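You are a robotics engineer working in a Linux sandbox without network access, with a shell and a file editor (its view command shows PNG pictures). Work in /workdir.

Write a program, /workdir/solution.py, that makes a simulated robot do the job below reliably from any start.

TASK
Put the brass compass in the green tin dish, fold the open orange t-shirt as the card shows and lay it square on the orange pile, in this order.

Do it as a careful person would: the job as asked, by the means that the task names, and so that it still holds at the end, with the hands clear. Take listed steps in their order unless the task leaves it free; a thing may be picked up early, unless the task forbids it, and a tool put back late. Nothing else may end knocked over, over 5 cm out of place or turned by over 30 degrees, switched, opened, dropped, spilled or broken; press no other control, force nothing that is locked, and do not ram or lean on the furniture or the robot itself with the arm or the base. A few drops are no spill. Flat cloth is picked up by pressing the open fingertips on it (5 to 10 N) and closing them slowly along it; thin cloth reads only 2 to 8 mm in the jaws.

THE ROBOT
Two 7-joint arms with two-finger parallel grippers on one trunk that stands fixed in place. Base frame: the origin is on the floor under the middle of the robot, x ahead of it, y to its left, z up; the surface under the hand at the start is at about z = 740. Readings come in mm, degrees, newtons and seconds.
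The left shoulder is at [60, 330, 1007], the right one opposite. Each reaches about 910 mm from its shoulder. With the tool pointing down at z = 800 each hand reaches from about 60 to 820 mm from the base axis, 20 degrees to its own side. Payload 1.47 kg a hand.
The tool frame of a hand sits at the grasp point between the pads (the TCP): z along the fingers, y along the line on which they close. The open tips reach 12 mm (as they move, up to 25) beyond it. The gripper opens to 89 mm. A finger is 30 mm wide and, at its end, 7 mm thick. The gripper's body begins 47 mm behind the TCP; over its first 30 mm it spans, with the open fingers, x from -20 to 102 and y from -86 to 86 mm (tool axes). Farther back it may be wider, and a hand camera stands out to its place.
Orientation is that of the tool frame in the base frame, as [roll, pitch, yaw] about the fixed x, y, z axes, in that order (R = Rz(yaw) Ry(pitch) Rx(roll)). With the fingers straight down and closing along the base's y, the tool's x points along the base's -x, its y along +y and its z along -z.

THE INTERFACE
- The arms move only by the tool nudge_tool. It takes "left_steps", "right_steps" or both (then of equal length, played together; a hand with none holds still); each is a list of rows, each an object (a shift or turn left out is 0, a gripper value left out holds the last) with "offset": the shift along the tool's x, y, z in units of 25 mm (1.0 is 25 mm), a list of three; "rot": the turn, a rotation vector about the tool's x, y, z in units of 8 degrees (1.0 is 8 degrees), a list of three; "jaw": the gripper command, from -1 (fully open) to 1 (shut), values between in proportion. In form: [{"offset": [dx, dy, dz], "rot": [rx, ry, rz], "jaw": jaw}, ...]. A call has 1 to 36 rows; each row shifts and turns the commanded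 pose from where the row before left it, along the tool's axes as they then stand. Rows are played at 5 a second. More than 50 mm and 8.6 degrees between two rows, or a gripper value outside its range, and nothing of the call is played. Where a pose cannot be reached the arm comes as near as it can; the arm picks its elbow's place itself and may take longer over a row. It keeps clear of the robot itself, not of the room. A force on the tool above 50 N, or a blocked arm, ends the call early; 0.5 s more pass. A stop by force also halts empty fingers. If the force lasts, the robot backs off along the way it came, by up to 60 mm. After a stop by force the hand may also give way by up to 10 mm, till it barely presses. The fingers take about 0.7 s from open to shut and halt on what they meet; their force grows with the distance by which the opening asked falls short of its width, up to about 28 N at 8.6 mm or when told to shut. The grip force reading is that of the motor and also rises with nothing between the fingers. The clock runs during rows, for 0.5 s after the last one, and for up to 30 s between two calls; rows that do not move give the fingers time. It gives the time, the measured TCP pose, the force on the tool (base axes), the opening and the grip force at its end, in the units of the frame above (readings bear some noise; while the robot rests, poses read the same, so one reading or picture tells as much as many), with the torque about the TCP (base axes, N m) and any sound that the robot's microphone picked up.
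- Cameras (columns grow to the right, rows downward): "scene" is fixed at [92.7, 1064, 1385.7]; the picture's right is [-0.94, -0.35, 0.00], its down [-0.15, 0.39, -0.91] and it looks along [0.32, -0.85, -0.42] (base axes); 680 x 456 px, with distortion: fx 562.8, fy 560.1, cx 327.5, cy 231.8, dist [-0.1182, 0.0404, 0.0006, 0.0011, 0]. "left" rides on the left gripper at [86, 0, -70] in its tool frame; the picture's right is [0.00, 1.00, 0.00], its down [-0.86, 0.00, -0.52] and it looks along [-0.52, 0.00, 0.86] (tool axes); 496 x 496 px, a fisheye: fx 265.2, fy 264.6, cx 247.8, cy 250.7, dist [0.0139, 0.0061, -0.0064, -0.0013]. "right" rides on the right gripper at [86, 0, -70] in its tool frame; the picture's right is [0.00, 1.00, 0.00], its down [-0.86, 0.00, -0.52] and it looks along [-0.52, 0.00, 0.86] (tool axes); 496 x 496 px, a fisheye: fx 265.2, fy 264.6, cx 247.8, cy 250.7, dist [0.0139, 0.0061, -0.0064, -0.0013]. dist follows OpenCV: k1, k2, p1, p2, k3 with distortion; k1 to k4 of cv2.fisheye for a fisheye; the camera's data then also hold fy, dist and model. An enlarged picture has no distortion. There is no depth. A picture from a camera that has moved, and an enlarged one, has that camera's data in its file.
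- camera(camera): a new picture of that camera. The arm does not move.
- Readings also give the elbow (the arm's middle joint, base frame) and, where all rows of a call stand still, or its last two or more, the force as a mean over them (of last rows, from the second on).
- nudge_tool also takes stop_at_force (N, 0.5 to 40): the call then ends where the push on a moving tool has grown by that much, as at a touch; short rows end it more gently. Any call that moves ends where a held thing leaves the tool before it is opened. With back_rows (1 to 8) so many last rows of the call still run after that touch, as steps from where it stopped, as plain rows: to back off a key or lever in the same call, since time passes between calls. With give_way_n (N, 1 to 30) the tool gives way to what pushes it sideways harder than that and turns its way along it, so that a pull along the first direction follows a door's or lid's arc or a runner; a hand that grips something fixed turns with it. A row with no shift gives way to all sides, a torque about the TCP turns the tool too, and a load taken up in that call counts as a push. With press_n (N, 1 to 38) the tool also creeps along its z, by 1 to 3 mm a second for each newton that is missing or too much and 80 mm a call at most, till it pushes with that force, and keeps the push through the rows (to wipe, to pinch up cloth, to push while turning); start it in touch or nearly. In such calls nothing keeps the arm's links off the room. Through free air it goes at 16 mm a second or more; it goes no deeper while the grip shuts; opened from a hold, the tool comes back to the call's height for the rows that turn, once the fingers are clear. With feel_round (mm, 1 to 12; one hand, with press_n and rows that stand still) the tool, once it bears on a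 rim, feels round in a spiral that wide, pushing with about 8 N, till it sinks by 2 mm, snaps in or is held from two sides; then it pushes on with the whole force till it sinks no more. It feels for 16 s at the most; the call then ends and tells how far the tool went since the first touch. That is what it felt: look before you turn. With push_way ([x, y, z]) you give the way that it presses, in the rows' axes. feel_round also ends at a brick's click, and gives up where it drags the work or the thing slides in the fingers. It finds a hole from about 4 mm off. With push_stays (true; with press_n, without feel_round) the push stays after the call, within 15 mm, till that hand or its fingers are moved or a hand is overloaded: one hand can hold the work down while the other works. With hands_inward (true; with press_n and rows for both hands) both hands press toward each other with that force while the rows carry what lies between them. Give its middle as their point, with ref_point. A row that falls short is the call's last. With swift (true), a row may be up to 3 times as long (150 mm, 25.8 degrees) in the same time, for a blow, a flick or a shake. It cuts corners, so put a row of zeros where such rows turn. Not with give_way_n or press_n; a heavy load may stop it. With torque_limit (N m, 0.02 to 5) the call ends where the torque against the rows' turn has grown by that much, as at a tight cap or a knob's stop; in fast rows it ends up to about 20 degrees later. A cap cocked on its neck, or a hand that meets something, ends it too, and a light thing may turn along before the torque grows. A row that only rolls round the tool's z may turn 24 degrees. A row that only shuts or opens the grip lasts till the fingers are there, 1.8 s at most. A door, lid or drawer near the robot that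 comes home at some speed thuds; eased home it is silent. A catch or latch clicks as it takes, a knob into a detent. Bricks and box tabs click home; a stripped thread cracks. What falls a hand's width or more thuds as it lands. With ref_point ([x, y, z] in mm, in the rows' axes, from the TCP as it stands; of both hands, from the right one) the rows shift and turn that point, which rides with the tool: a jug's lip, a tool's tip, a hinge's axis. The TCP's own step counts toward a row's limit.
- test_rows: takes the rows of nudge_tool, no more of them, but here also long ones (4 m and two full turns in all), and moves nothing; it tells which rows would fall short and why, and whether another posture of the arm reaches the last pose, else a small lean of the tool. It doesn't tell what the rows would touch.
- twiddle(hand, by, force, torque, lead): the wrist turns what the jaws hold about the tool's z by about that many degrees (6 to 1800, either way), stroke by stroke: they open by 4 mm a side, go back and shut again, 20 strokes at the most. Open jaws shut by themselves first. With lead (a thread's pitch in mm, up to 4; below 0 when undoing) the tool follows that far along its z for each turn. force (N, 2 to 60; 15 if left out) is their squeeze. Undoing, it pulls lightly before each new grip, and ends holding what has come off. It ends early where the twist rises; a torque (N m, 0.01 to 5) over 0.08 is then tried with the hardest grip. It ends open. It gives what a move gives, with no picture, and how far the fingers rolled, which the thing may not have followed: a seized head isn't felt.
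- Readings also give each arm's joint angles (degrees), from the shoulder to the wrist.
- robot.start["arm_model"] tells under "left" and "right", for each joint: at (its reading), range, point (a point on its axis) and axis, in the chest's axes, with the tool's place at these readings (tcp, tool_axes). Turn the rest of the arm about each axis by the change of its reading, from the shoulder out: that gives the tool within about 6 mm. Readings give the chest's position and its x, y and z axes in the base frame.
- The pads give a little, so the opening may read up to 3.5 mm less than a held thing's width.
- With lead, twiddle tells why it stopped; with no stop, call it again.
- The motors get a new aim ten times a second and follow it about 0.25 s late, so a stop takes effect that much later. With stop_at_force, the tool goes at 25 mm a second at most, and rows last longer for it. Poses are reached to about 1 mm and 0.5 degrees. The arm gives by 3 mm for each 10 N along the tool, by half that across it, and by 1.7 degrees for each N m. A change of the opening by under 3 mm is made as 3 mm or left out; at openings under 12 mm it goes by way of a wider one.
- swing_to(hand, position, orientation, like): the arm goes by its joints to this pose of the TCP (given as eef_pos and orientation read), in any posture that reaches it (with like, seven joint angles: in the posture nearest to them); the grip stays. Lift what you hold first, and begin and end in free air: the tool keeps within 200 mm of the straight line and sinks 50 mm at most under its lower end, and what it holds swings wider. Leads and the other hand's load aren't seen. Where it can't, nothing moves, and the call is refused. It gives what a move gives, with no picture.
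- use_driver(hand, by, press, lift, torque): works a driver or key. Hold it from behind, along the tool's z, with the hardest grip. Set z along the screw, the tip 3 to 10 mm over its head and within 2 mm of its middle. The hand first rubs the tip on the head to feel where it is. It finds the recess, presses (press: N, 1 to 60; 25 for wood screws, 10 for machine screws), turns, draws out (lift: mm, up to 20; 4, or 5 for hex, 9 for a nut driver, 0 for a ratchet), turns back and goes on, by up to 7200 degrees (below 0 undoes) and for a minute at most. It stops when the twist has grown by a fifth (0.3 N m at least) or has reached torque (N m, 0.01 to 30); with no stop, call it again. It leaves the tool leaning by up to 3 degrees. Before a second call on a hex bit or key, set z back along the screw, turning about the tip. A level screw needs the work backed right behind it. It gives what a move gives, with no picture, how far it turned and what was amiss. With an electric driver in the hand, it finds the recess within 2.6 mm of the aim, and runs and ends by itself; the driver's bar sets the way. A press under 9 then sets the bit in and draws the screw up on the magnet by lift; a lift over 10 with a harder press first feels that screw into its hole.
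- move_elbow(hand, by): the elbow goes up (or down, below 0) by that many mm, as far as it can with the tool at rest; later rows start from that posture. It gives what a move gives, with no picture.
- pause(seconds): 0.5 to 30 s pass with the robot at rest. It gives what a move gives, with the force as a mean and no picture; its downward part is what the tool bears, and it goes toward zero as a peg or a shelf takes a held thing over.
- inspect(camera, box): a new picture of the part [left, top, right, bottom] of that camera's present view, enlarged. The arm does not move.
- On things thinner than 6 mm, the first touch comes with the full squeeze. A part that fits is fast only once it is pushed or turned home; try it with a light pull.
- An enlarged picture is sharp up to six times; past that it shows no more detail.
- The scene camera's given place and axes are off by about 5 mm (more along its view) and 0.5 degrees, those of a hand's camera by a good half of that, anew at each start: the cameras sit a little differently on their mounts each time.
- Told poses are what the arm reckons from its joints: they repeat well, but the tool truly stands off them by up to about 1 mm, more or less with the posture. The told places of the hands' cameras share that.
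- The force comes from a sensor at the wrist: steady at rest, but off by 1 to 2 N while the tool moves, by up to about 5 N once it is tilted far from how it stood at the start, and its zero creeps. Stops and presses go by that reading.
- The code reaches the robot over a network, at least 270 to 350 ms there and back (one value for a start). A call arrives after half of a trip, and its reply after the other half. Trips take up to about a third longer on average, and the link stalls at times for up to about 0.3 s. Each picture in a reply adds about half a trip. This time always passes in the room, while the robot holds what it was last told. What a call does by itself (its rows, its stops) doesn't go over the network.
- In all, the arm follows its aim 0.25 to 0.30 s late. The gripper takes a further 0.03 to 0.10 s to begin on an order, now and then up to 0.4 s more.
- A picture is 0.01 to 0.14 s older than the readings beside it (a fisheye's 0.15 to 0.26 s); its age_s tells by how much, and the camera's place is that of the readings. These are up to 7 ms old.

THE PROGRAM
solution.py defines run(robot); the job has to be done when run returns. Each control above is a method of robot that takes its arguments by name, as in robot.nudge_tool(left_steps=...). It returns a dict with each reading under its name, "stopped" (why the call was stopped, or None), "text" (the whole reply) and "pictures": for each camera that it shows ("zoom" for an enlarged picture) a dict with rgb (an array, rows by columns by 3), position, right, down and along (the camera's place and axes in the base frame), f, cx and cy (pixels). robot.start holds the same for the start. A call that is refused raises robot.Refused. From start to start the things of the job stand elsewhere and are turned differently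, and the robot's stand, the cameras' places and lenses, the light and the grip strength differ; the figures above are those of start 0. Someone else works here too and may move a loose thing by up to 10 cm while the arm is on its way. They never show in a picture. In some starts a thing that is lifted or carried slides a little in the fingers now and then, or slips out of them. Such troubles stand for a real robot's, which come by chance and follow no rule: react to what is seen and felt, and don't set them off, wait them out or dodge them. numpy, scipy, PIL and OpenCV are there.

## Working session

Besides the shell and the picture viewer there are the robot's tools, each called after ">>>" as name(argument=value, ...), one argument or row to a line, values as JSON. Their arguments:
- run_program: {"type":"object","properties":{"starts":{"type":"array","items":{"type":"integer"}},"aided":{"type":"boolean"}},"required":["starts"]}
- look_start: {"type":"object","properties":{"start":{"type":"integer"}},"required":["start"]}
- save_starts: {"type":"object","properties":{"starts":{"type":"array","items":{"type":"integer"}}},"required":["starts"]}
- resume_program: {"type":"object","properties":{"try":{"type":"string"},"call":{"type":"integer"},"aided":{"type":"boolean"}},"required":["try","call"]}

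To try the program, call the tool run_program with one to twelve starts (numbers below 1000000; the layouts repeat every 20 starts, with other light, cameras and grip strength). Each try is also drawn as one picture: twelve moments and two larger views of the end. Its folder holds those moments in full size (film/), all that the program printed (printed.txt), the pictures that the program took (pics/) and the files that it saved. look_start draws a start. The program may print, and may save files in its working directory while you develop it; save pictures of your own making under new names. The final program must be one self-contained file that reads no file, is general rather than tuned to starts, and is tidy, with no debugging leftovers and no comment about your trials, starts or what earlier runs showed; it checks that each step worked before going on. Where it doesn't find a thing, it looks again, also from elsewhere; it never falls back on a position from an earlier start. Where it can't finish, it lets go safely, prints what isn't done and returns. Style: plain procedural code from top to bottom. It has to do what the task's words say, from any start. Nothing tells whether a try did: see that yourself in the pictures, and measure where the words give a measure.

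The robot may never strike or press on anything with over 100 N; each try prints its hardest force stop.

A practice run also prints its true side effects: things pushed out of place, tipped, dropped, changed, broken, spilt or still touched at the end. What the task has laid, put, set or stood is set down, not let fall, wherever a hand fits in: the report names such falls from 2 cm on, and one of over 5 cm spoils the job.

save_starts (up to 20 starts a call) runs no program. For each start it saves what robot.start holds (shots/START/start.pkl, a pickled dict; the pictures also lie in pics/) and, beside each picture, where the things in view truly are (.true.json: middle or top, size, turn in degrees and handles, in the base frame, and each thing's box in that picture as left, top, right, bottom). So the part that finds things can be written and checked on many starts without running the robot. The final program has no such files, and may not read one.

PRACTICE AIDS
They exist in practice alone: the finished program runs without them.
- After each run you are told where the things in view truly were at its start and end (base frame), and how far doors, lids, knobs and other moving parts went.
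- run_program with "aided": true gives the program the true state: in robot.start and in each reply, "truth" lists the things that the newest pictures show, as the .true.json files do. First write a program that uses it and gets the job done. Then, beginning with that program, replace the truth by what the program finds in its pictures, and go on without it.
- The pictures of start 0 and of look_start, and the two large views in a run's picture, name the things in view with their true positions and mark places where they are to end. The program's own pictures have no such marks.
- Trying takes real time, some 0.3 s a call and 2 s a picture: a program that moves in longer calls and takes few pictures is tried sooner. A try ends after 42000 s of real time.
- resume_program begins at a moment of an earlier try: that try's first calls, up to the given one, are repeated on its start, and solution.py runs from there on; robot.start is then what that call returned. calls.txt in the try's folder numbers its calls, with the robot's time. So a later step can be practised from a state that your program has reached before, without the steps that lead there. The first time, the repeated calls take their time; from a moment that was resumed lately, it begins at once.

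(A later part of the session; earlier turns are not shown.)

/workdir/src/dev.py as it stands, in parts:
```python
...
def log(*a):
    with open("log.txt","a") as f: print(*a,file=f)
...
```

```bash
cd /workdir; cat src/b_see.py; cat src/dev.py; cat exp/v4.py
```

```text
# ---------------------------------------------------------------- seeing

def orangeness(rgb):
    red, green = rgb[..., 0] + 1, rgb[..., 1]
    return np.where(red > 70, np.clip((0.76 - green / red) / 0.12, -2, 2), np.nan)


def greenness(rgb):
    red, green, blue = rgb[..., 0], rgb[..., 1], rgb[..., 2]
    return np.clip(((green - np.maximum(red, blue)) / (green + 20) - 0.04) / 0.06, -2, 2)


def whiteness(rgb):
    return (rgb.min(-1) - 160) / 70


def brassness(rgb):
    red, green, blue = rgb[..., 0] + 10, rgb[..., 1], rgb[..., 2]
    return np.clip(np.minimum.reduce([(green - blue) / red - 0.33, 4 * (green / red - 0.59),
                                      (red - 110) / 300]) / 0.08, -2, 2)


def describe(name, shape, tone, height, band, yaws, least=0.75):
    """What a thing looks like from above: its outline, at that height over what it lies on,
    has that tone inside and lacks it for `band` mm outside, along that share of it at least."""
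    return {"name": name, "outline": shape, "tone": tone, "height": height, "band": band,
            "yaws": yaws, "least": least}


UPRIGHT = range(-44, 45, 4)
OPEN_SHIRT = describe("open t-shirt", outline(OPEN_HALF), orangeness, 3, 16, UPRIGHT)
HALF_SHIRT = describe("half-folded t-shirt", outline(OPEN_HALF, FOLDED_HALF), orangeness, 5, 16, UPRIGHT)
STRIP = describe("t-shirt with its sides in", outline(FOLDED_HALF), orangeness, 8, 16, UPRIGHT)
PILE = describe("pile", outline(PILE_HALF), orangeness, PILE_HEIGHT - 8, 14, UPRIGHT)
DISH = describe("dish", outline(DISH_HALF), greenness, 14, 9, range(-90, 90, 10), 0.68)
COMPASS = describe("compass", outline(DIAL_HALF), whiteness, COMPASS_HEIGHT, 4, [0], 0.66)
TIPPED_COMPASS = describe("compass", outline(RIM_HALF), brassness, 36, 6, range(-90, 90, 15))


def sample(picture, values, points):
    """A per-pixel map of a hand camera's picture, read at base-frame points (nan: unseen)."""
    rays = points - picture["position"]
    x, y, z = (rays @ np.array(picture[axis]) for axis in ("right", "down", "along"))
    radius = np.hypot(x, y) + 1e-9
    angle = np.arctan2(radius, z)
    scale = angle * (1 + sum(k * angle ** (2 * i + 2) for i, k in enumerate(picture["dist"]))) / radius
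    column = picture["cx"] + picture["f"] * x * scale
    row = picture["cy"] + picture["fy"] * y * scale
    read = cv2.remap(values.astype(np.float32), column.astype(np.float32), row.astype(np.float32),
                     cv2.INTER_LINEAR, borderValue=np.nan)
    own_gripper = row > 0.8 * values.shape[0]
    return np.where((angle > 1.05) | own_gripper, np.nan, read)


def tone_map(picture, thing):
    return thing["tone"](picture["rgb"].astype(np.float32))


def candidates(picture, thing, z, near, within):
    """The places that match a thing's outline best, in a view straightened onto the plane z."""
    step = thing["band"] / 3
    size = int((np.linalg.norm(thing["outline"], axis=1).max() + thing["band"]) / step) + 1
    count = int(within / step)
    axis = np.arange(-count - size, count + size + 1) * step
    ground = at((near[0], near[1], 0), axis[:, None], axis[None, :], z)
    view = np.clip(np.nan_to_num(sample(picture, tone_map(picture, thing), ground)), -1, 1)
    scores = []
    for yaw in thing["yaws"]:
        corners = at((0, 0, yaw), *thing["outline"].T, 0)[:, 1::-1] / step + size
        shape = np.zeros((2 * size + 1, 2 * size + 1), np.uint8)
        cv2.fillPoly(shape, [np.round(corners * 16).astype(np.int32)], 1, shift=4)
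        brush = cv2.getStructuringElement(cv2.MORPH_ELLIPSE, (7, 7))
        inner, outer = shape - cv2.erode(shape, brush), cv2.dilate(shape, brush) - shape
        pattern = (inner / inner.sum() - outer / outer.sum()).astype(np.float32)
        scores.append(cv2.matchTemplate(view, pattern, cv2.TM_CCORR))
    best, best_yaw = np.max(scores, 0), np.argmax(scores, 0)
    places = []
    for _ in range(5):
        i, j = np.unravel_index(best.argmax(), best.shape)
        places.append(np.array([near[0] + (i - count) * step, near[1] + (j - count) * step,
                                thing["yaws"][best_yaw[i, j]]]))
        best[max(i - 12, 0):i + 13, max(j - 12, 0):j + 13] = -np.inf
    return places


def rim_points(shape, spacing):
    """Points along an outline, with its outward normals there."""
    points, normals = [], []
    for start, end in zip(shape, np.roll(shape, -1, 0)):
        length = np.linalg.norm(end - start)
        count = max(int(length / spacing), 1)
        for share in (np.arange(count) + 0.5) / count:
            points.append(start + share * (end - start))
            normals.append(np.array([start[1] - end[1], end[0] - start[0]]) / length)
    return np.array(points), np.array(normals)


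def edge_offsets(pictures, thing, place, z, reach):
    """For the outline's points in view: (u, v), normal, and how far outside of them
    the thing's edge lies (nan where there is none within reach)."""
    points, normals = rim_points(thing["outline"], thing["band"] / 2)
    width = int(np.clip(thing["band"] / 3, 2, 4))
    steps = np.arange(-reach - width, reach + width) + 0.5
    lines = points[:, None] + normals[:, None] * steps[:, None]
    kernel = np.r_[np.ones(width), -np.ones(width)] / width
    found = []
    for picture in pictures:
        profiles = sample(picture, tone_map(picture, thing), at(place, lines[..., 0], lines[..., 1], z))
        drops = np.lib.stride_tricks.sliding_window_view(profiles, 2 * width, axis=1) @ kernel
        seen = ~np.isnan(drops).any(1)
        offsets = np.where(drops[seen].max(1) > 0.45, drops[seen].argmax(1) - reach, np.nan)
        found.append(np.column_stack([points[seen], normals[seen], offsets]))
    found = np.vstack(found)
    return found[:, :2], found[:, 2:4], found[:, 4]


def fit(pictures, thing, place, z):
    """Settle an outline on the edges near it. Gives the place, and the shares of the
    outline that are in view and, of those, that lie on an edge."""
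    place = np.array(place, float)
    band = thing["band"]
    size = np.linalg.norm(thing["outline"], axis=1).max()
    for reach in (band + 2, band + 2, band // 2 + 2, band // 2 + 2):
        points, normals, offsets = edge_offsets(pictures, thing, place, z, reach)
        hit = ~np.isnan(offsets)
        (u, v), (nu, nv) = points[hit].T, normals[hit].T
        effect = np.column_stack([nu, nv, (u * nv - v * nu) / size])
        change = np.zeros(3)
        for _ in range(5):
            weight = 1 / (1 + ((offsets[hit] - effect @ change) / (reach / 3)) ** 2)
            change = np.linalg.solve(effect.T * weight @ effect + 0.1 * np.eye(3), effect.T * weight @ offsets[hit])
        place = np.r_[at(place, change[0], change[1], 0)[:2], place[2] + np.degrees(change[2] / size)]
    in_view = len(offsets) / len(rim_points(thing["outline"], band / 2)[0])
    on_edge = np.sum(np.abs(offsets) <= band / 2 + 1) / max(len(offsets), 1)
    return place, in_view, on_edge


def locate(picture, thing, near, within, support=TABLE):
    """A thing's place in a picture, or None."""
    z = support + thing["height"]
    fits = [fit([picture], thing, place, z) for place in candidates(picture, thing, z, near, within)]
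    place, in_view, on_edge = max(fits, key=lambda result: result[1] * result[2])
    return place if in_view > 0.7 and on_edge > thing["least"] else None


def locate_compass(picture, look, pile, near, within):
    """The compass's place and the height of what it lies on, as (x, y, yaw, z), or None."""
    for support in (TABLE + PILE_HEIGHT, TABLE + 2):
        place = locate(picture, look, near, within, support)
        if place is not None and (depth_inside(PILE, pile, place) > 0) == (support > TABLE + 10):
            return np.r_[place, support]
    return None


def print_middle(picture, place, us, z):
    """The (u, v) of the white chest print between two values of u, or None if there is none."""
    u, v = np.meshgrid(np.arange(*us, 2.0), np.arange(-70, 71, 2.0))
    white = sample(picture, tone_map(picture, PILE), at(place, u, v, z)) < -0.3
    return np.array([u[white].mean(), v[white].mean()]) if white.sum() > 200 else None



# ---- DEV ONLY
import time
def log(*a):
    with open("log.txt","a") as f: print(*a,file=f)
class Spy:
    def __init__(s,r): s.r=r; s.start=r.start; s.Refused=r.Refused; s.t0=time.time(); s.n=0; s.truth={}
    def __getattr__(s,name):
        def f(**k):
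            import sys
            r=getattr(s.r,name)(**k); s.n+=1
            who=[x.name for x in __import__("traceback").extract_stack()[-4:-1]]
            for t in r.get("truth",[]): s.truth[t["name"]]=t
            if "left_eef_pos" in r and name not in("camera","inspect"):
                log(s.n,"/".join(who),"t=%.1f"%r["clock"],"real=%.0f"%(time.time()-s.t0),*["| %s %s %s F%s gap %.1f g %.0f"%(h[0],np.round(r[h+"_eef_pos"]).astype(int),np.round(r[h+"_orientation"]).astype(int),np.round(r[h+"_wrist_force"]).astype(int),r[h+"_finger_gap"],r[h+"_gripper_force"]) for h in SIDES],
                    *[l[:110] for l in r["text"].split("\n") if not l.startswith(("clock","left_","right_","chest"))])
            else: log(s.n,"/".join(who),name,k)
            return r
        return f
_locate=locate
def locate(picture,thing,*a):
    p=_locate(picture,thing,*a); log("   locate",thing["name"],None if p is None else np.round(p,1)); return p
_fit=fit
def fit(pictures,thing,place,z):
    r=_fit(pictures,thing,place,z)
    if len(pictures)>1: log("   fit",len(pictures),np.round(r[0]-place,1),np.round(r[1:],2))
    return r
def snap(robot,c,half=170):
    p=robot.start["pictures"]["scene"]
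    P=np.array([[c[0]+x,c[1]+y,z] for x in (-half,half) for y in (-130,130) for z in (740,880)])-p["position"]
    x,y,z=(P@np.array(p[k]) for k in("right","down","along")); u=p["cx"]+p["f"]*x/z; v=p["cy"]+p["f"]*y/z
    return robot.inspect(camera="scene",box=[int(max(0,u.min())),int(max(0,v.min())),int(min(679,u.max())),int(min(455,v.max()))])
_check=check_stack
def check_stack(robot,pile,top):
    snap(robot,pile); t=robot.truth.get("orange t-shirt")
    if t: log("   final top",t["top_z"],"pile_top %.1f"%top,"pile",np.round(pile,1),"centre",np.round(own(pile,t["centre"])),"corners",np.round(own(pile,t["own_corners"])).tolist(),"neck",np.round(own(pile,t["neck"])))
    log("   PILE",*np.round(pile,1),round(top,1))
    _check(robot,pile,top)
_run=run
def layout(robot):
    T=[t for t in robot.start.get("truth",[]) if t["name"]=="green tin dish"]
    D=[(671,-208),(596,-239),(649,-274),(684,-304),(597,-225),(669,-198),(597,-192),(628,-244),(650,-165),(598,-186),(595,-183),(631,-222),(604,-73),(644,-216),(600,-254),(571,-125),(609,-144),(570,-193),(647,-200),(594,-264)]
    return int(np.argmin(np.linalg.norm(np.array(D)-T[0]["centre"][:2],axis=1))) if T else -1
def variant(robot,k): pass
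def run(robot):
    robot=Spy(robot); variant(robot,layout(robot)); _run(robot)
_move=move
SNAP={"on":True,"n":0,"pile":None}
_fop=fold_onto_pile
def fold_onto_pile(robot,strip,overview,pile,*a):
    SNAP["n"]=0; SNAP["pile"]=pile; log("   STRIP",*np.round(strip,1)); return _fop(robot,strip,overview,pile,*a)
def move(robot,paths,*a,**k):
    import sys
    r=_move(robot,paths,*a,**k)
    if SNAP["on"] and sys._getframe(1).f_code.co_name=="fold_onto_pile":
        SNAP["n"]+=1
        if SNAP["n"] in (2,3):
            snap(robot,SNAP["pile"],190); tlog(robot,"HANG" if SNAP["n"]==2 else "LAID",SNAP["pile"])
            photo(robot,"left"); photo(robot,"right")
    return r
_las=look_at_shirt
def look_at_shirt(robot):
    r=_las(robot); t=robot.truth.get("orange t-shirt")
    if t: log("   shirt",r[0]["name"],"top",t["top_z"],"corners",np.round(own(r[1],t["own_corners"])).tolist(),"neck",np.round(own(r[1],t["neck"])))
    return r
def tlog(robot,tag,F):
    t=robot.truth.get("orange t-shirt")
    if t: P=np.array(t["own_corners"]+[t["neck"]]+[tip("left"),tip("right")]); log("  ",tag,np.round(np.c_[own(F,P),P[:,2]]).astype(int).tolist())
_pl=pinch_line
def pinch_line(robot,stage,place,*a):
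    if stage is STRIP: tlog(robot,"BEFORE",place)
    r=_pl(robot,stage,place,*a)
    if stage is STRIP and r is not None and SNAP["on"]: photo(robot,"left"); photo(robot,"right"); tlog(robot,"PINCHED",place); log("   REFIT",*np.round(r,1))
    return r
def variant(robot,k):
    global CROSS_BITE,fold_onto_pile
    m=k%4; CROSS_BITE=(50,50,58,58)[m]; press=(6,10,6,10)[m]
    log("VARIANT bite",CROSS_BITE,"press",press)
    f=fold_onto_pile
    def g(*a):
        global PRESS
        PRESS=press; return f(*a)
    fold_onto_pile=g
```

```bash
cd /workdir; python meas.py 15; python rect.py 15 -1; tail -12 runs/015_start69/log.txt | cut -c1-330; tail -8 runs/015_start69/calls.txt | cut -c1-300; cat runs/015_start69/printed.txt
```

```text
start  L80  R80   L0   R0 L-80 R-80 Wcol Wfol farL farR farM nrL  nrR  pr_u pr_v  ang  top
  64  106  -93   98  -92   84  -88  198  172   91  104   92 -116 -112  -59   -9 -0.5  815 bite 50 press 6
  65  100 -100   89  -96   82  -92  200  174  102  106   96 -114 -114  -52   -1  1.0  826 bite 50 press 10
  66   97  -99   92  -97   86  -89  196  176  103   98   97 -115 -114  -56    3  0.0  812 bite 58 press 6
runs/015_start67 fail attempt to get argmax of an empty sequence
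  68   98  -90   94  -88   84  -86  187  170  102   99   92 -116 -115  -56    3  2.2  816 bite 50 press 6
runs/015_start69 fail attempt to get argmax of an empty sequence
  70   98  -96   90  -98   85  -86  194  172   96   95   92 -117 -115  -58    1 -1.2  810 bite 58 press 6
  71  100  -94  111 -105   88  -94  194  182   99  102  100  -99 -101  nan  nan -10.0  811 bite 58 press 10
runs/015_start72 fail attempt to get argmax of an empty sequence
  73   99  -92   95  -90   84  -86  191  170  102  106  100 -112 -112  -64    3  0.8  814 bite 50 press 10
runs/015_start74 fail attempt to get argmax of an empty sequence
  75  102  -86   94  -88   82  -90  188  172  101  106   98 -114 -117  -60   -2  3.2  813 bite 58 press 10
mean  100  -94   95  -94   84  -89  194  173   99  102   96 -113 -112  nan  nan -0.6  815
sd    2.6  4.2  6.4  5.6  2.0  2.9  4.3  3.9  3.8  4.0  3.0  5.5  4.6  nan  nan  3.8  4.7
   locate open t-shirt [239.1 185.9   7.1]
   shirt open t-shirt top 748.0 corners [[3.0, 168.0], [2.0, -165.0], [348.0, -252.0], [349.0, 253.0]] neck [436.   1.]
37 pinch_line/move/move t=63.5 real=248 | l [648 158 858] [ 180    0 -173] F[0 0 0] gap 33.9 g 0 | r [270 108 859] [-180    0    7] F[0 0 0] gap 33.9 g 0 left joints allow a turn about the tool's z of: [40.0, -350.0] right joints allow a turn about the tool's z of: [120.0, -270.0]
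38 pinch_line/pinch_line/photo camera {'camera': 'left'}
39 pinch_line/pinch_line/photo camera {'camera': 'right'}
   fit 2 [2.6 2.7 0.1] [0.69 0.99]
   fit 3 [ 2.4  2.2 -0. ] [1.69 1.  ]
40 pinch_line/move/move t=66.5 real=299 | l [649 160 770] [-180    0 -173] F[0 0 0] gap 33.9 g 0 | r [272 109 770] [180   0   7] F[0 0 0] gap 33.9 g 0 left joints allow a turn about the tool's z of: [40.0, -360.0] right joints allow a turn about the tool's z of: [160.0, -270.0]
41 rise/move/move t=74.6 real=1009 | l [651 162 952] [-180    0 -173] F[-1  0 -1] gap 33.9 g 0 | r [273 111 768] [180   0   7] F[0 0 2] gap 5.1 g 4 left joints allow a turn about the tool's z of: [30.0, -350.0]
42 touch_down/move/move t=75.7 real=1073 | l [651 162 952] [-180    0 -173] F[0 0 0] gap 33.9 g 0 | r [273 110 770] [180   0   7] F[0 0 0] gap 5.1 g 4 right joints allow a turn about the tool's z of: [160.0, -270.0]
43 run/let_go/grip t=77.2 real=1139 | l [651 162 952] [-180    0 -173] F[0 0 0] gap 33.9 g 0 | r [273 110 770] [180   0   7] F[0 0 0] gap 20.5 g 0 right joints allow a turn about the tool's z of: [160.0, -270.0]
44 rise/move/move t=79.0 real=1169 | l [651 162 952] [-180    0 -173] F[0 0 0] gap 33.9 g 0 | r [272 109 955] [180   0   7] F[ 0  0 -1] gap 20.5 g 0 right joints allow a turn about the tool's z of: [110.0, -230.0]
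37 63.5 s nudge_tool
38 63.9 s camera
39 64.5 s camera
40 66.5 s nudge_tool
41 74.6 s nudge_tool
42 75.7 s nudge_tool
43 77.2 s nudge_tool
44 79.0 s nudge_tool
Not done: fold the t-shirt and lay it square on the pile (the controller broke the call off; the robot may have moved)./workdir/meas.py:19: RuntimeWarning: Mean of empty slice.
  return [k,*A,*B,*C,A[0]-A[1],C[0]-C[1],col(70)[0],col(-70)[0],col(0)[0],col(45)[1],col(-45)[1],*P.mean(0),best,float(g[0]) if g else 0],var
numpy/_core/_methods.py:136: RuntimeWarning: invalid value encountered in divide
  ret = um.true_divide(
```

```bash
cd /workdir; cat meas.py; cat rect.py; cat multi.py
```

```text
# meas.py BATCH [idx]: outline of the finished shirt in the true top-pile frame, from the last right picture
import sys,re
from rect import *
def measure(d,idx=-1):
    k=int(d.split('start')[1]); t=pile_of(k); f=sorted(glob.glob(d+'/pics/*_right.png'))[idx]
    s=.5; im=plane(load(f),t['centre'],t['yaw']+90,797,170,150,s).astype(float)
    o=(im[...,1]/(im[...,0]+1)); core=np.median(o[280:400,140:170]); bg=np.median(np.r_[o[200:500,:20].ravel(),o[200:500,-20:].ravel()])
    m=((o<(core+min(bg,.9))/2)&(im[...,0]>70)).astype(np.uint8); m=cv2.morphologyEx(m,cv2.MORPH_OPEN,np.ones((5,5)))
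    m[600:]=0
    n,lab,st,_=cv2.connectedComponentsWithStats(m); big=(lab==1+st[1:,4].argmax()).astype(np.uint8)
    c=max(cv2.findContours(big,cv2.RETR_EXTERNAL,cv2.CHAIN_APPROX_NONE)[0],key=cv2.contourArea); F=np.zeros_like(big); cv2.drawContours(F,[c],0,1,-1)
    def row(u): j=np.nonzero(F[int((170-u)/s)])[0]; return (150-j.min()*s,150-j.max()*s) if len(j) else (np.nan,np.nan)
    def col(v): i=np.nonzero(F[:,int((150-v)/s)])[0]; return 170-i.min()*s,170-i.max()*s
    W=cv2.erode(F,np.ones((13,13)))&(1-big); i,j=np.nonzero(W); P=np.c_[170-i*s,150-j*s]
    # angle of the print from its row profile
    best=max(np.arange(-10,10,.25),key=lambda a:(np.histogram(P@[np.cos(np.radians(a)),np.sin(np.radians(a))],np.arange(-130,100,1.0))[0].astype(float)**2).sum())
    A,B,C=row(80),row(0),row(-80); L=open(d+'/log.txt').read() if os.path.exists(d+'/log.txt') else ''
    g=re.findall(r'final top (\S+)',L); var=re.findall(r'VARIANT (.*)',L)
    return [k,*A,*B,*C,A[0]-A[1],C[0]-C[1],col(70)[0],col(-70)[0],col(0)[0],col(45)[1],col(-45)[1],*P.mean(0),best,float(g[0]) if g else 0],var
if __name__=="__main__":
    print('start  L80  R80   L0   R0 L-80 R-80 Wcol Wfol farL farR farM nrL  nrR  pr_u pr_v  ang  top')
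    R=[]
    for d in runs(int(sys.argv[1])):
        try: r,var=measure(d,int(sys.argv[2]) if len(sys.argv)>2 else -1)
        except Exception as e: print(d,'fail',e); continue
        R.append(r); print(' '.join('%4.0f'%x if i!=16 else '%4.1f'%x for i,x in enumerate(r)),*var)
    print('mean',' '.join('%4.0f'%x if i!=15 else '%4.1f'%x for i,x in enumerate(np.mean(R,0)[1:]))); print('sd  ',' '.join('%4.1f'%x for x in np.std(R,0)[1:]))
import sys,glob,os,json,cv2,numpy as np
from geo import *
def Rz(a):
    a=np.radians(a); return np.array([[np.cos(a),-np.sin(a),0],[np.sin(a),np.cos(a),0],[0,0,1]])
def pile_of(k):
    T=json.load(open(f'shots/{k%20}/pics/000_scene.true.json'))['things']
    return max([t for t in T if t['name']=='folded orange t-shirt'],key=lambda t:t['centre'][2])
def plane(pic,c,yaw,z,hu,hv,s):
    U,V=np.meshgrid(np.arange(hu,-hu,-s),np.arange(hv,-hv,-s),indexing='ij')
    P=np.stack([U,V,0*U],-1)@Rz(yaw).T+[c[0],c[1],z]
    u,v=project(pic,P)
    return cv2.remap(pic['rgb'],u.astype(np.float32),v.astype(np.float32),cv2.INTER_CUBIC)
def grid(ims,n):
    ims=ims+[0*ims[0]]*(-len(ims)%n)
    return np.vstack([np.hstack(ims[i:i+n]) for i in range(0,len(ims),n)])
def runs(b): return sorted([d for d in glob.glob(f'runs/{b:03d}_*') if len(glob.glob(d+'/pics/*.png'))>3],key=lambda s:int(s.split('start')[1]))
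if __name__=="__main__":
    ims=[]
    for d in runs(int(sys.argv[1])):
        k=int(d.split('start')[1]); t=pile_of(k); fs=sorted(glob.glob(d+"/pics/*_right.png"))
        for i in sys.argv[2].split(','):
            s=.8; im=plane(load(fs[int(i)]),t['centre'],t['yaw']+90,795,160,130,s)
            cv2.rectangle(im,(int((130-94.5)/s),int((160-114.5)/s)),(int((130+94.5)/s),int((160+114.5)/s)),(0,0,255),1)
            cv2.putText(im,str(k),(5,20),0,.7,(0,0,255),2); ims.append(im)
    save('view/a.jpg',grid(ims,6))
import sys,glob,cv2,numpy as np,os
# multi.py BATCH name idx[,idx]  (negative = from the end)
b=int(sys.argv[1]); ids=[int(x) for x in sys.argv[3].split(',')]
H=int(os.environ.get('H',330)); W=int(os.environ.get('W',1990))
only=os.environ.get('S'); rows=[[]];w=0
for d in sorted(glob.glob(f'runs/{b:03d}_*'),key=lambda s:int(s.split('start')[1])):
    if only and d.split('start')[1] not in only.split(','): continue
    fs=sorted(glob.glob(d+'/pics/*.png'))
    if len(fs)<4: continue
    for i in ids:
        f=fs[i] if i<0 else next((f for f in fs if int(os.path.basename(f)[:3])==i),None)
        if f is None: continue
        im=cv2.imread(f); im=cv2.resize(im,(int(im.shape[1]*H/im.shape[0]),H),interpolation=cv2.INTER_AREA if im.shape[0]>H else cv2.INTER_CUBIC)
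        cv2.putText(im,d.split('start')[1]+' '+os.path.basename(f)[:-4],(5,20),0,.6,(255,255,0),2)
        if w+im.shape[1]>W: rows.append([]);w=0
        rows[-1].append(im);w+=im.shape[1]
rows=[np.hstack(r) for r in rows]; W=max(r.shape[1] for r in rows)
cv2.imwrite('view/'+sys.argv[2]+'.jpg',np.vstack([np.pad(r,((0,0),(0,W-r.shape[1]),(0,0))) for r in rows]),[1,90])
```

View /workdir/view/a.jpg

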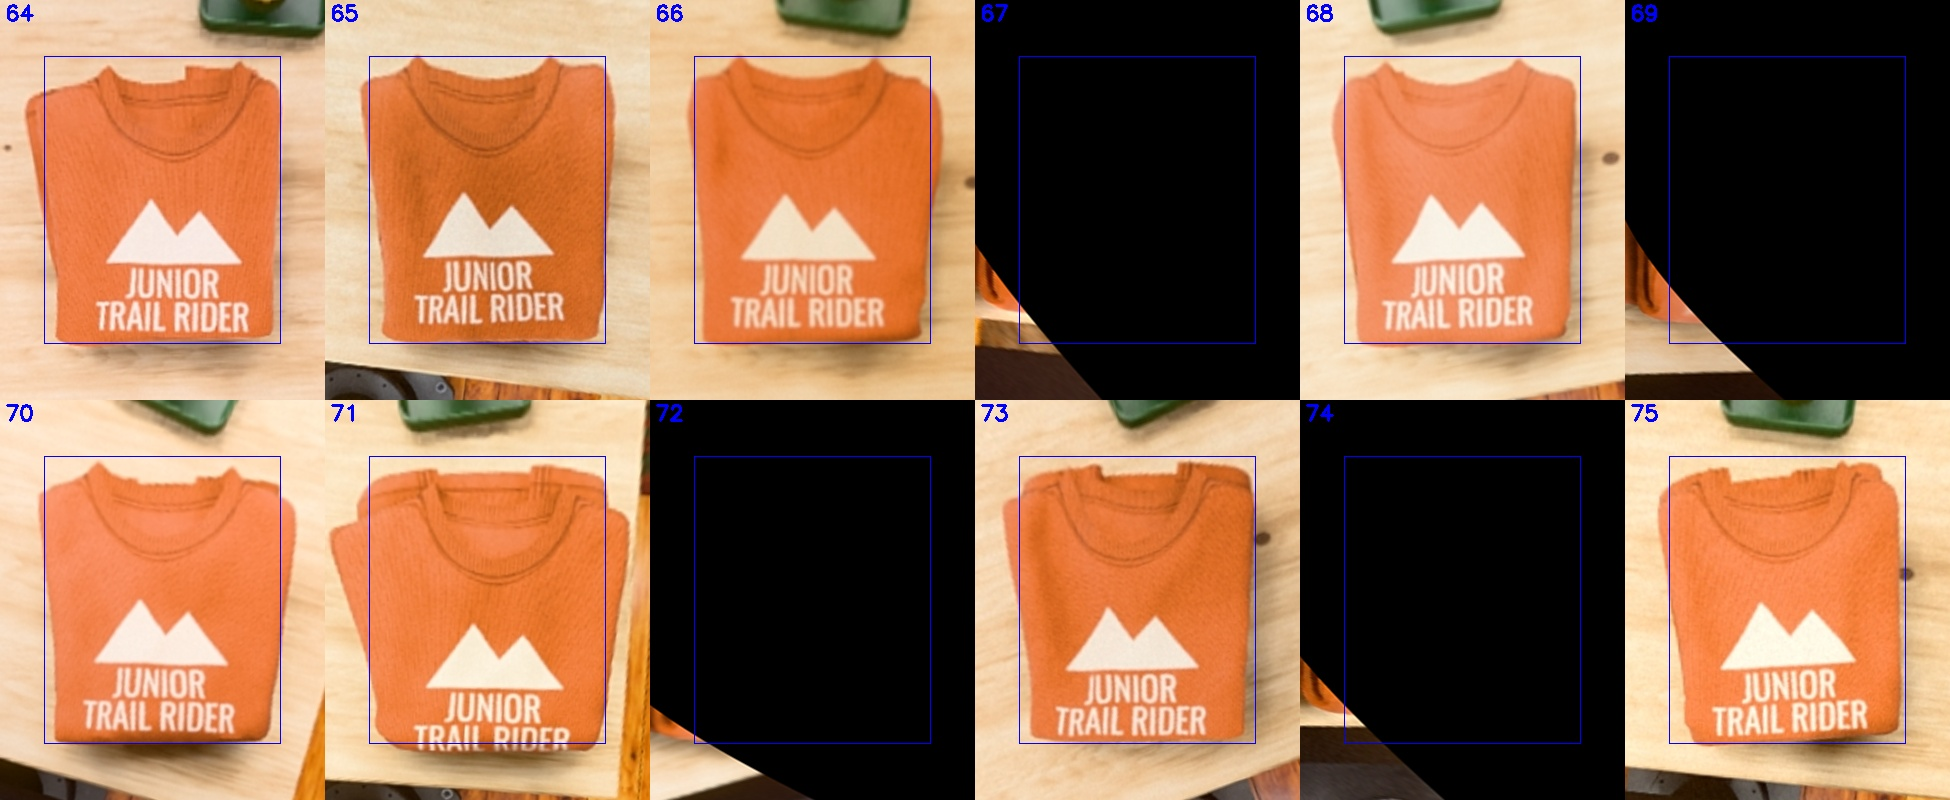

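```bash
cd /workdir; for k in 64 65 66 68 70 71 73 75; do echo == $k; grep -E "VARIANT|BEFORE|PINCHED|HANG|LAID|final top|REFIT|STRIP" runs/015_start$k/log.txt | cut -c1-220; done; ls runs/015_start71/pics | grep png | tr '\n' ' '
```

```text
== 64
VARIANT bite 50 press 6
   STRIP 221.9 134.4 6.5
   BEFORE [[3, 18, 741], [0, -5, 742], [342, 80, 741], [339, -33, 745], [430, -4, 742], [275, 136, 920], [82, -176, 1020]]
   PINCHED [[28, 25, 742], [25, -2, 741], [321, 77, 741], [311, -36, 745], [404, -10, 742], [221, 69, 770], [225, -69, 769]]
   REFIT 222.3 134.2 6.6
   HANG [[155, 46, 782], [162, -27, 773], [166, 40, 855], [179, -42, 858], [196, -14, 798], [170, 69, 984], [170, -71, 985]]
   LAID [[101, 58, 792], [111, -21, 797], [35, 49, 792], [44, -40, 795], [104, -12, 795], [-83, 71, 799], [-81, -70, 797]]
   final top 815.0 pile_top 780.8 pile [ 381.6 -121.8   -1.2] centre [-6.  3.] corners [[101.0, 58.0], [112.0, -21.0], [35.0, 49.0], [42.0, -39.0]] neck [100. -11.]
== 65
VARIANT bite 50 press 10
   STRIP 285.0 107.2 7.2
   BEFORE [[5, 14, 742], [7, -8, 742], [350, 72, 742], [339, -20, 745], [432, 9, 742], [217, 167, 920], [4, -295, 1020]]
   PINCHED [[31, 19, 742], [34, -8, 741], [331, 74, 742], [321, -18, 745], [413, 14, 742], [222, 70, 765], [226, -69, 763]]
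   REFIT 285.6 108.8 6.9
   HANG [[162, 39, 782], [155, -43, 776], [175, 34, 842], [176, -38, 854], [202, 12, 795], [169, 72, 984], [169, -71, 981]]
   LAID [[101, 43, 795], [107, -50, 797], [55, 32, 789], [46, -42, 795], [106, 7, 793], [-83, 71, 799], [-84, -71, 799]]
   final top 826.0 pile_top 780.3 pile [ 400.4 -266.7    6.8] centre [-3.  2.] corners [[101.0, 46.0], [107.0, -50.0], [55.0, 32.0], [46.0, -41.0]] neck [104.   9.]
== 66
VARIANT bite 58 press 6
   STRIP 235.9 134.8 7.0
   BEFORE [[2, 13, 742], [3, -9, 742], [346, 70, 741], [346, -45, 744], [429, 15, 742], [263, 135, 920], [68, -207, 1020]]
   PINCHED [[32, 20, 742], [34, -9, 742], [318, 69, 741], [319, -46, 744], [400, 15, 742], [219, 72, 769], [225, -66, 768]]
   REFIT 235.4 135.4 7.4
   HANG [[159, 28, 783], [157, -29, 781], [172, 28, 847], [178, -50, 858], [187, 1, 797], [169, 72, 980], [169, -72, 980]]
   LAID [[100, 33, 791], [101, -28, 794], [44, 31, 791], [39, -48, 798], [98, 3, 793], [-82, 72, 800], [-83, -71, 799]]
   final top 812.0 pile_top 781.0 pile [ 384.  -150.6   -2.2] centre [-8.  0.] corners [[100.0, 33.0], [101.0, -28.0], [44.0, 31.0], [40.0, -48.0]] neck [99.  4.]
== 68
VARIANT bite 50 press 6
   STRIP 285.6 135.1 7.1
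   BEFORE [[2, 19, 742], [4, -13, 742], [346, 70, 741], [337, -17, 745], [430, 9, 742], [214, 140, 920], [66, -206, 1020]]
   PINCHED [[26, 26, 742], [30, -17, 741], [328, 69, 741], [318, -17, 745], [409, 13, 742], [220, 71, 769], [224, -67, 766]]
   REFIT 284.2 137.4 6.9
   HANG [[171, 51, 772], [158, -19, 786], [150, 11, 845], [175, -29, 877], [202, 3, 795], [167, 71, 981], [168, -71, 983]]
   LAID [[110, 60, 787], [99, -23, 792], [48, 15, 787], [25, -25, 794], [106, 8, 786], [-84, 71, 800], [-82, -71, 797]]
   final top 816.0 pile_top 779.9 pile [ 422.2 -157.9   -9.5] centre [-6.  2.] corners [[111.0, 60.0], [99.0, -23.0], [47.0, 15.0], [22.0, -26.0]] neck [101.   9.]
== 70
VARIANT bite 58 press 6
   STRIP 216.2 141.8 6.5
   BEFORE [[4, 21, 742], [5, -10, 741], [346, 68, 741], [341, -23, 745], [430, 9, 742], [280, 128, 919], [50, -309, 1021]]
   PINCHED [[35, 22, 742], [36, -12, 741], [314, 67, 741], [311, -23, 745], [400, 9, 742], [222, 71, 769], [226, -67, 769]]
   REFIT 217.0 144.9 6.4
   HANG [[156, 28, 785], [156, -30, 782], [157, 24, 852], [177, -31, 866], [195, 0, 798], [169, 71, 982], [169, -72, 980]]
   LAID [[97, 32, 791], [98, -38, 792], [35, 28, 791], [29, -38, 794], [95, 0, 791], [-82, 70, 799], [-83, -73, 799]]
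   final top 810.0 pile_top 780.9 pile [ 372.4 -225.5   16.2] centre [-12.  -1.] corners [[97.0, 32.0], [98.0, -38.0], [34.0, 27.0], [28.0, -40.0]] neck [91. -1.]
== 71
VARIANT bite 58 press 10
   STRIP 289.0 132.6 7.3
   BEFORE [[-2, 13, 741], [-3, -23, 742], [340, 11, 755], [341, -39, 745], [422, -4, 742], [211, 141, 920], [13, -314, 1020]]
   PINCHED [[29, 17, 742], [28, -20, 741], [313, 7, 755], [311, -44, 744], [393, -8, 742], [221, 66, 766], [225, -72, 764]]
   REFIT 289.0 129.2 7.4
   HANG [[163, 48, 772], [175, -33, 771], [167, 10, 861], [177, 7, 826], [198, -14, 807], [166, 72, 978], [171, -71, 981]]
   LAID [[109, 53, 790], [111, -45, 792], [32, 17, 789], [67, 8, 788], [90, -12, 788], [-83, 71, 799], [-83, -70, 799]]
   final top 811.0 pile_top 780.2 pile [ 409.4 -262.1    4.1] centre [-11.   2.] corners [[110.0, 52.0], [112.0, -45.0], [29.0, 18.0], [60.0, 11.0]] neck [ 81. -10.]
== 73
VARIANT bite 50 press 10
   STRIP 292.7 130.7 8.7
   BEFORE [[-5, 17, 742], [-3, -15, 742], [337, 69, 741], [339, -27, 746], [425, 5, 742], [211, 139, 920], [78, -166, 1020]]
   PINCHED [[19, 19, 742], [22, -14, 742], [318, 66, 741], [315, -30, 745], [404, -3, 742], [218, 68, 767], [223, -69, 763]]
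   REFIT 290.4 130.0 8.8
   HANG [[167, 27, 776], [166, -36, 773], [156, 5, 853], [178, -30, 858], [200, -5, 801], [169, 70, 983], [169, -71, 985]]
   LAID [[108, 33, 796], [114, -42, 791], [36, 11, 788], [41, -30, 793], [101, -5, 793], [-82, 70, 799], [-83, -71, 800]]
   final top 814.0 pile_top 780.8 pile [ 427.4 -123.   -19.8] centre [-6.  5.] corners [[109.0, 35.0], [114.0, -42.0], [36.0, 11.0], [41.0, -30.0]] neck [91.  4.]
== 75
VARIANT bite 58 press 10
   STRIP 242.7 131.6 8.6
   BEFORE [[-1, 20, 742], [-2, -16, 742], [333, 69, 746], [342, -33, 745], [427, 3, 742], [260, 132, 920], [26, -211, 1021]]
   PINCHED [[27, 24, 742], [27, -13, 742], [308, 68, 748], [318, -32, 745], [400, 7, 742], [221, 69, 766], [225, -68, 765]]
   REFIT 241.7 132.4 8.5
   HANG [[164, 55, 778], [160, -9, 777], [153, 15, 859], [171, -34, 872], [198, 10, 801], [170, 70, 981], [170, -71, 980]]
   LAID [[105, 62, 791], [104, -11, 792], [28, 15, 787], [24, -35, 793], [96, 9, 790], [-83, 71, 800], [-82, -69, 800]]
   final top 813.0 pile_top 781.4 pile [ 359.7 -149.     6.4] centre [-11.   7.] corners [[105.0, 63.0], [104.0, -11.0], [28.0, 15.0], [22.0, -36.0]] neck [89. 13.]
000_left.png 000_right.png 000_scene.png 005_right.png 007_right.png 015_left.png 022_right.png 030_left.png 033_left.png 034_right.png 046_left.png 049_left.png 050_right.png 062_left.png 066_right.png 070_left.png 071_right.png 077_left.png 078_right.png 082_zoom.png 083_left.png 084_right.png 086_zoom.png 087_left.png 088_right.png 097_zoom.png 099_right.png 
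```

```bash
cd /workdir; for k in 67 72 74; do echo == $k; ls runs/015_start$k; tail -3 runs/015_start$k/log.txt | cut -c1-250; tail -2 runs/015_start$k/calls.txt; done; ls runs/015_start71; for d in runs/01[0-4]*; do [ -f $d/log.txt ] && ! grep -q PILE $d/log.txt && echo $d $(tail -1 $d/log.txt | cut -c1-80); done; for d in runs/015*; do echo $d $(grep -E "pinch_line/grip" $d/log.txt -B1 | grep -oE "real=[0-9]+" | tr '\n' ' '); done
```

```text
== 67
log.txt
pics
printed.txt
solution.py
   fit 2 [ 2.8 -1.4 -0.1] [0.71 1.  ]
   fit 3 [ 1.3 -0.9  0. ] [1.7 1. ]
28 pinch_line/move/move t=51.8 real=203 | l [700 107 770] [-180    0 -174] F[0 0 0] gap 34.1 g 0 | r [321  59 770] [180   0   7] F[0 0 0] gap 34.1 g 0 left joints allow a turn about the tool's z of: [30.0, -350.0] right joints allow a turn about the 
== 72
log.txt
pics
printed.txt
solution.py
   fit 2 [ 1.3  1.  -0.4] [0.71 1.  ]
   fit 3 [ 0.6  0.4 -0.2] [1.71 1.  ]
28 pinch_line/move/move t=52.0 real=257 | l [648 208 770] [-180    0 -173] F[0 0 0] gap 34.0 g 0 | r [269 160 769] [-180    0    7] F[0 0 0] gap 33.5 g 0 left joints allow a turn about the tool's z of: [40.0, -360.0] right joints allow a turn about t
== 74
log.txt
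pics
printed.txt
solution.py
   fit 2 [ 4.1  3.  -0.7] [0.71 1.  ]
   fit 3 [ 1.5  0.6 -0.1] [1.71 1.  ]
28 pinch_line/move/move t=52.1 real=256 | l [648 107 769] [ 180    0 -173] F[0 0 0] gap 33.9 g 0 | r [269  55 771] [-180    0    7] F[0 0 0] gap 34.3 g 0 left joints allow a turn about the tool's z of: [50.0, -350.0] right joints allow a turn about t
calls.txt
film
film.png
log.txt
pics
printed.txt
solution.py
runs/010_start20 21 feel_pile_top/rise/move t=37.1 real=124 | l [ 449 110 1065] [180 0 180] F[
runs/010_start21 38 feel_pile_top/rise/move t=66.5 real=193 | l [ 450 110 1065] [ 180 0 -180]
runs/010_start22 21 feel_pile_top/rise/move t=38.2 real=145 | l [ 450 110 1065] [ 180 0 -180]
runs/010_start23 31 let_go/rise/move t=48.2 real=161 | l [ 451 110 1065] [ 180 0 -180] F[0 0
runs/010_start25 47 let_go/rise/move t=73.7 real=240 | l [ 450 111 1065] [ 180 0 -180] F[0 0
runs/010_start27 31 let_go/rise/move t=45.9 real=154 | l [ 450 110 1066] [-180 0 180] F[0 0
runs/010_start29 51 let_go/rise/move t=85.4 real=245 | l [ 450 110 1065] [ 180 0 -180] F[0 0
runs/010_start31 31 let_go/rise/move t=46.7 real=158 | l [ 450 110 1065] [ 180 0 -180] F[0 0
runs/010_start32 21 feel_pile_top/rise/move t=37.9 real=137 | l [ 450 110 1065] [180 0 180] F[
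runs/010_start34 21 feel_pile_top/rise/move t=34.7 real=125 | l [ 450 110 1065] [ 180 0 -180]
runs/010_start35 38 feel_pile_top/rise/move t=64.4 real=193 | l [ 450 110 1065] [180 0 180] F[
runs/010_start38 21 feel_pile_top/rise/move t=36.8 real=117 | l [ 450 111 1066] [180 0 180] F[
runs/015_start64 real=191 real=738 real=1338 real=1550 real=1891 real=2014
runs/015_start65 real=199 real=743 real=1338 real=1554 real=1924 real=2307
runs/015_start66 real=217 real=387 real=1545 real=1746 real=2208 real=2371
runs/015_start67
runs/015_start68 real=207 real=763 real=1332 real=1537 real=1919 real=2241
runs/015_start69
runs/015_start70 real=207 real=397 real=1226 real=1448 real=2167 real=2446
runs/015_start71 real=216 real=729 real=1352 real=1575 real=2298 real=2582
runs/015_start72
runs/015_start73 real=220 real=761 real=1361 real=1586 real=2043 real=2391
runs/015_start74
runs/015_start75 real=216 real=772 real=1359 real=1582 real=1999 real=2165tail: cannot open 'runs/015_start67/calls.txt' for reading: No such file or directory
tail: cannot open 'runs/015_start72/calls.txt' for reading: No such file or directory
tail: cannot open 'runs/015_start74/calls.txt' for reading: No such file or directory
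```

```bash
cd /workdir; cat > dur.py <<'E'
import sys,re,glob,collections,numpy as np
for b in sys.argv[1:]:
    T=collections.OrderedDict()
    for d in sorted(glob.glob(f'runs/{int(b):03d}_*')):
        try: L=open(d+'/log.txt').read().split('\n')
        except: continue
        pt=pr=0; seen=collections.Counter()
        for l in L:
            m=re.match(r'(\d+) (\S+) t=(\S+) real=(\d+)',l)
            if not m: continue
            t,r=float(m[3]),int(m[4]); seen[m[2]]+=1
            T.setdefault((m[2],seen[m[2]]),[]).append((t-pt,r-pr)); pt,pr=t,r
    print('batch',b)
    for k,v in T.items():
        v=np.array(v)
        if v[:,1].max()>150: print('  ',k,len(v),'robot %.1f..%.1f'%(v[:,0].min(),v[:,0].max()),'real',v[:,1].astype(int).tolist())
E
python dur.py 13 14 15
```

```text
batch 13
   ('fold_side/pinch_line/grip', 1) 12 robot 2.4..6.7 real [483, 452, 415, 435, 436, 432, 471, 449, 442, 476, 143, 469]
   ('pinch_line/move/move', 3) 12 robot 1.3..2.7 real [89, 66, 98, 82, 83, 117, 235, 81, 62, 89, 171, 99]
   ('fold_side/move/move', 1) 12 robot 3.0..4.1 real [133, 129, 184, 152, 130, 145, 236, 227, 124, 175, 276, 186]
   ('fold_side/move/move', 2) 12 robot 3.8..4.0 real [153, 154, 157, 159, 143, 151, 322, 333, 149, 159, 328, 249]
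   ('fold_side/pinch_line/grip', 2) 12 robot 2.3..6.7 real [303, 79, 288, 262, 293, 271, 273, 333, 399, 286, 291, 319]
   ('pinch_line/move/move', 6) 12 robot 1.2..2.7 real [82, 65, 87, 53, 118, 116, 72, 80, 228, 56, 90, 82]
   ('fold_side/move/move', 6) 12 robot 3.0..3.8 real [125, 131, 126, 133, 128, 124, 108, 105, 240, 136, 117, 116]
   ('fold_side/move/move', 7) 12 robot 3.4..3.6 real [138, 164, 131, 122, 136, 138, 127, 231, 301, 119, 125, 113]
   ('fold_onto_pile/pinch_line/grip', 1) 12 robot 2.3..6.7 real [369, 350, 89, 352, 366, 162, 147, 337, 147, 336, 332, 174]
   ('fold_onto_pile/move/move', 1) 12 robot 3.2..4.0 real [201, 177, 173, 133, 146, 196, 155, 147, 157, 145, 165, 155]
   ('fold_onto_pile/move/move', 2) 12 robot 3.9..5.3 real [175, 175, 165, 227, 184, 234, 179, 167, 155, 202, 226, 226]
   ('fold_onto_pile/move/move', 3) 12 robot 5.1..5.5 real [259, 266, 259, 250, 253, 297, 223, 141, 186, 265, 232, 243]
   ('fold_onto_pile/move/move', 4) 12 robot 2.4..3.0 real [114, 157, 154, 108, 116, 121, 79, 71, 73, 129, 95, 102]
batch 14
   ('fold_side/pinch_line/grip', 1) 12 robot 2.1..6.7 real [479, 508, 436, 139, 439, 431, 478, 479, 545, 532, 153, 464]
   ('pinch_line/move/move', 3) 12 robot 1.3..2.5 real [146, 140, 111, 148, 117, 109, 90, 121, 127, 166, 165, 91]
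   ('fold_side/move/move', 1) 12 robot 2.8..3.3 real [223, 134, 161, 164, 248, 154, 153, 266, 129, 270, 196, 143]
   ('fold_side/move/move', 2) 12 robot 3.8..4.7 real [436, 162, 165, 249, 385, 167, 171, 391, 164, 378, 197, 160]
   ('fold_side/pinch_line/grip', 2) 12 robot 2.2..6.8 real [286, 324, 326, 313, 305, 82, 354, 316, 103, 331, 316, 326]
   ('fold_side/move/move', 6) 12 robot 3.0..3.9 real [104, 122, 122, 126, 104, 158, 122, 114, 129, 121, 121, 142]
   ('fold_side/move/move', 7) 12 robot 3.4..3.8 real [130, 148, 148, 145, 122, 154, 138, 127, 143, 163, 145, 141]
   ('fold_onto_pile/pinch_line/grip', 1) 12 robot 3.0..6.7 real [164, 390, 159, 154, 401, 163, 359, 458, 415, 180, 387, 360]
   ('fold_onto_pile/move/move', 1) 12 robot 3.2..3.4 real [191, 186, 184, 172, 205, 149, 151, 189, 214, 235, 168, 179]
   ('fold_onto_pile/move/move', 2) 12 robot 3.3..5.3 real [212, 331, 230, 227, 294, 180, 272, 173, 224, 242, 246, 235]
   ('fold_onto_pile/move/move', 3) 12 robot 5.0..6.9 real [485, 403, 382, 369, 290, 309, 405, 220, 345, 294, 466, 323]
   ('fold_onto_pile/move/move', 4) 12 robot 2.7..3.6 real [170, 198, 174, 196, 126, 185, 184, 78, 154, 118, 182, 137]
batch 15
   ('pinch_line/pinch_line/grip', 1) 8 robot 2.2..6.8 real [547, 544, 170, 556, 190, 513, 541, 556]
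   ('pinch_line/move/move', 3) 8 robot 1.3..2.7 real [148, 183, 251, 190, 165, 193, 156, 112]
   ('fold_side/move/move', 1) 8 robot 3.0..3.7 real [182, 166, 446, 147, 262, 149, 144, 179]
   ('fold_side/move/move', 2) 8 robot 3.8..4.0 real [153, 143, 299, 127, 224, 166, 176, 172]
   ('pinch_line/pinch_line/grip', 2) 8 robot 6.6..6.7 real [212, 216, 201, 205, 222, 223, 225, 223]
   ('fold_side/move/move', 6) 8 robot 3.0..3.1 real [69, 79, 90, 85, 180, 179, 93, 84]
   ('fold_side/move/move', 7) 8 robot 3.4..3.6 real [87, 99, 82, 103, 194, 199, 119, 107]
   ('pinch_line/pinch_line/grip', 3) 8 robot 2.8..6.8 real [123, 383, 163, 322, 279, 284, 348, 166]
   ('fold_onto_pile/move/move', 1) 8 robot 4.0..4.9 real [193, 123, 140, 128, 185, 192, 143, 179]
   ('fold_onto_pile/move/move', 2) 8 robot 4.0..5.4 real [117, 146, 154, 166, 206, 194, 158, 128]
   ('fold_onto_pile/move/move', 3) 8 robot 6.0..7.2 real [238, 292, 325, 300, 221, 206, 359, 339]
   ('fold_onto_pile/move/move', 4) 8 robot 3.5..4.8 real [237, 151, 145, 161, 113, 107, 182, 180]
   ('rise/move/move', 6) 3 robot 1.0..8.1 real [710, 2, 2]
```

```bash
cd /workdir; for k in 64 66 70 71; do grep -E "pinch_line/grip" runs/015_start$k/log.txt -B1 | grep -v '^--' | sed -e 's/left joints allow[^]]*]//; s/right joints allow[^]]*]//' | cut -c1-330; echo; done
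```

```text
28 pinch_line/move/move t=47.6 real=191 | l [636 145 772] [-180    0 -173] F[0 0 0] gap 34.0 g 0 | r [255  98 770] [180   0   6] F[1 0 0] gap 34.0 g 0  
29 pinch_line/pinch_line/grip t=54.3 real=738 | l [637 145 767] [ 180    0 -173] F[-1  0  7] gap 6.8 g 4 | r [256  99 767] [-180   -1    6] F[ 0 -1  7] gap 5.5 g 4  
40 pinch_line/move/move t=76.1 real=1338 | l [614 248 773] [-180    0 -173] F[0 0 0] gap 34.0 g 0 | r [234 203 772] [-180    0    6] F[0 0 0] gap 34.5 g 0  
41 pinch_line/pinch_line/grip t=82.8 real=1550 | l [616 248 768] [-180    1 -173] F[-1  0  7] gap 5.5 g 5 | r [236 205 767] [-180    0    6] F[ 1 -1  7] gap 6.0 g 3  
56 pinch_line/move/move t=115.7 real=1891 | l [434 228 775] [180   0  96] F[0 0 1] gap 49.5 g 0 | r [454  91 776] [-180    0  -84] F[0 0 0] gap 50.0 g 0  
57 pinch_line/pinch_line/grip t=118.5 real=2014 | l [436 228 770] [180   0  97] F[-1 -1  7] gap 7.5 g 17 | r [455  94 770] [-180    0  -84] F[1 1 5] gap 7.5 g 16  

28 pinch_line/move/move t=49.3 real=217 | l [651 154 769] [-180    0 -173] F[0 0 0] gap 34.1 g 0 | r [273 106 770] [-180    0    7] F[0 0 0] gap 34.1 g 0  
29 pinch_line/pinch_line/grip t=51.5 real=387 | l [653 153 767] [-180    0 -173] F[0 0 7] gap 3.5 g 28 | r [274 108 767] [-180    0    6] F[0 0 7] gap 4.0 g 28  
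40 pinch_line/move/move t=76.7 real=1545 | l [628 254 772] [ 180    0 -173] F[0 0 0] gap 34.1 g 0 | r [250 203 774] [180   0   7] F[ 0  0 -1] gap 33.7 g 0  
41 pinch_line/pinch_line/grip t=83.4 real=1746 | l [630 252 767] [ 180    0 -173] F[0 0 7] gap 5.3 g 6 | r [251 204 767] [-180    0    7] F[0 0 7] gap 3.3 g 28  
56 pinch_line/move/move t=119.6 real=2208 | l [445 233 775] [-180    0   97] F[0 0 0] gap 58.1 g 0 | r [467  95 774] [-180    0  -82] F[0 0 0] gap 58.1 g 0  
57 pinch_line/pinch_line/grip t=122.8 real=2371 | l [447 232 769] [180   0  97] F[0 0 6] gap 7.7 g 20 | r [468  98 769] [-180    0  -82] F[0 1 6] gap 7.7 g 17  

28 pinch_line/move/move t=49.4 real=207 | l [633 164 770] [-180    0 -173] F[0 0 0] gap 34.5 g 0 | r [255 111 770] [180   0   8] F[0 0 0] gap 33.5 g 0  
29 pinch_line/pinch_line/grip t=51.6 real=397 | l [635 163 767] [-180    1 -173] F[0 0 7] gap 3.2 g 28 | r [256 113 768] [-180    0    8] F[1 1 6] gap 4.0 g 28  
40 pinch_line/move/move t=74.7 real=1226 | l [606 260 772] [ 180    0 -172] F[0 0 0] gap 34.5 g 0 | r [229 203 773] [-180    0    8] F[0 0 0] gap 33.5 g 0  
41 pinch_line/pinch_line/grip t=81.3 real=1448 | l [608 259 767] [ 180    0 -172] F[ 0 -1  7] gap 5.2 g 6 | r [231 204 768] [-180    0    8] F[ 1 -1  6] gap 4.0 g 28  
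56 pinch_line/move/move t=115.5 real=2167 | l [429 238 775] [-180    0   96] F[0 0 0] gap 57.6 g 0 | r [448 101 775] [180   0 -84] F[0 0 1] gap 58.0 g 0  
57 pinch_line/pinch_line/grip t=122.1 real=2446 | l [431 237 770] [180   0  96] F[0 0 6] gap 7.5 g 21 | r [449 103 770] [-180    0  -84] F[0 0 6] gap 7.2 g 15  

28 pinch_line/move/move t=48.0 real=216 | l [704 162 770] [ 180    0 -173] F[0 0 0] gap 34.1 g 0 | r [325 114 771] [180   0   7] F[0 0 0] gap 33.6 g 0  
29 pinch_line/pinch_line/grip t=54.7 real=729 | l [707 162 768] [-180    0 -173] F[-1  1  7] gap 6.7 g 4 | r [327 115 767] [-180    0    6] F[ 1 -2  7] gap 3.6 g 29  
40 pinch_line/move/move t=76.5 real=1352 | l [679 252 773] [ 180    0 -173] F[0 0 0] gap 34.1 g 0 | r [301 198 772] [180   0   8] F[0 0 0] gap 34.1 g 0  
41 pinch_line/pinch_line/grip t=83.1 real=1575 | l [680 251 767] [-180    0 -173] F[-1  0  7] gap 5.3 g 3 | r [302 200 767] [-180    0    8] F[0 0 7] gap 4.1 g 27  
56 pinch_line/move/move t=117.9 real=2298 | l [498 226 775] [180   0  98] F[0 1 0] gap 58.1 g 0 | r [521  90 773] [-180    0  -82] F[0 0 1] gap 58.1 g 0  
57 pinch_line/pinch_line/grip t=124.5 real=2582 | l [502 225 769] [180   0  98] F[ 1  0 10] gap 6.7 g 12 | r [523  92 769] [-179    0  -83] F[ 0  0 11] gap 7.7 g 14  
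```

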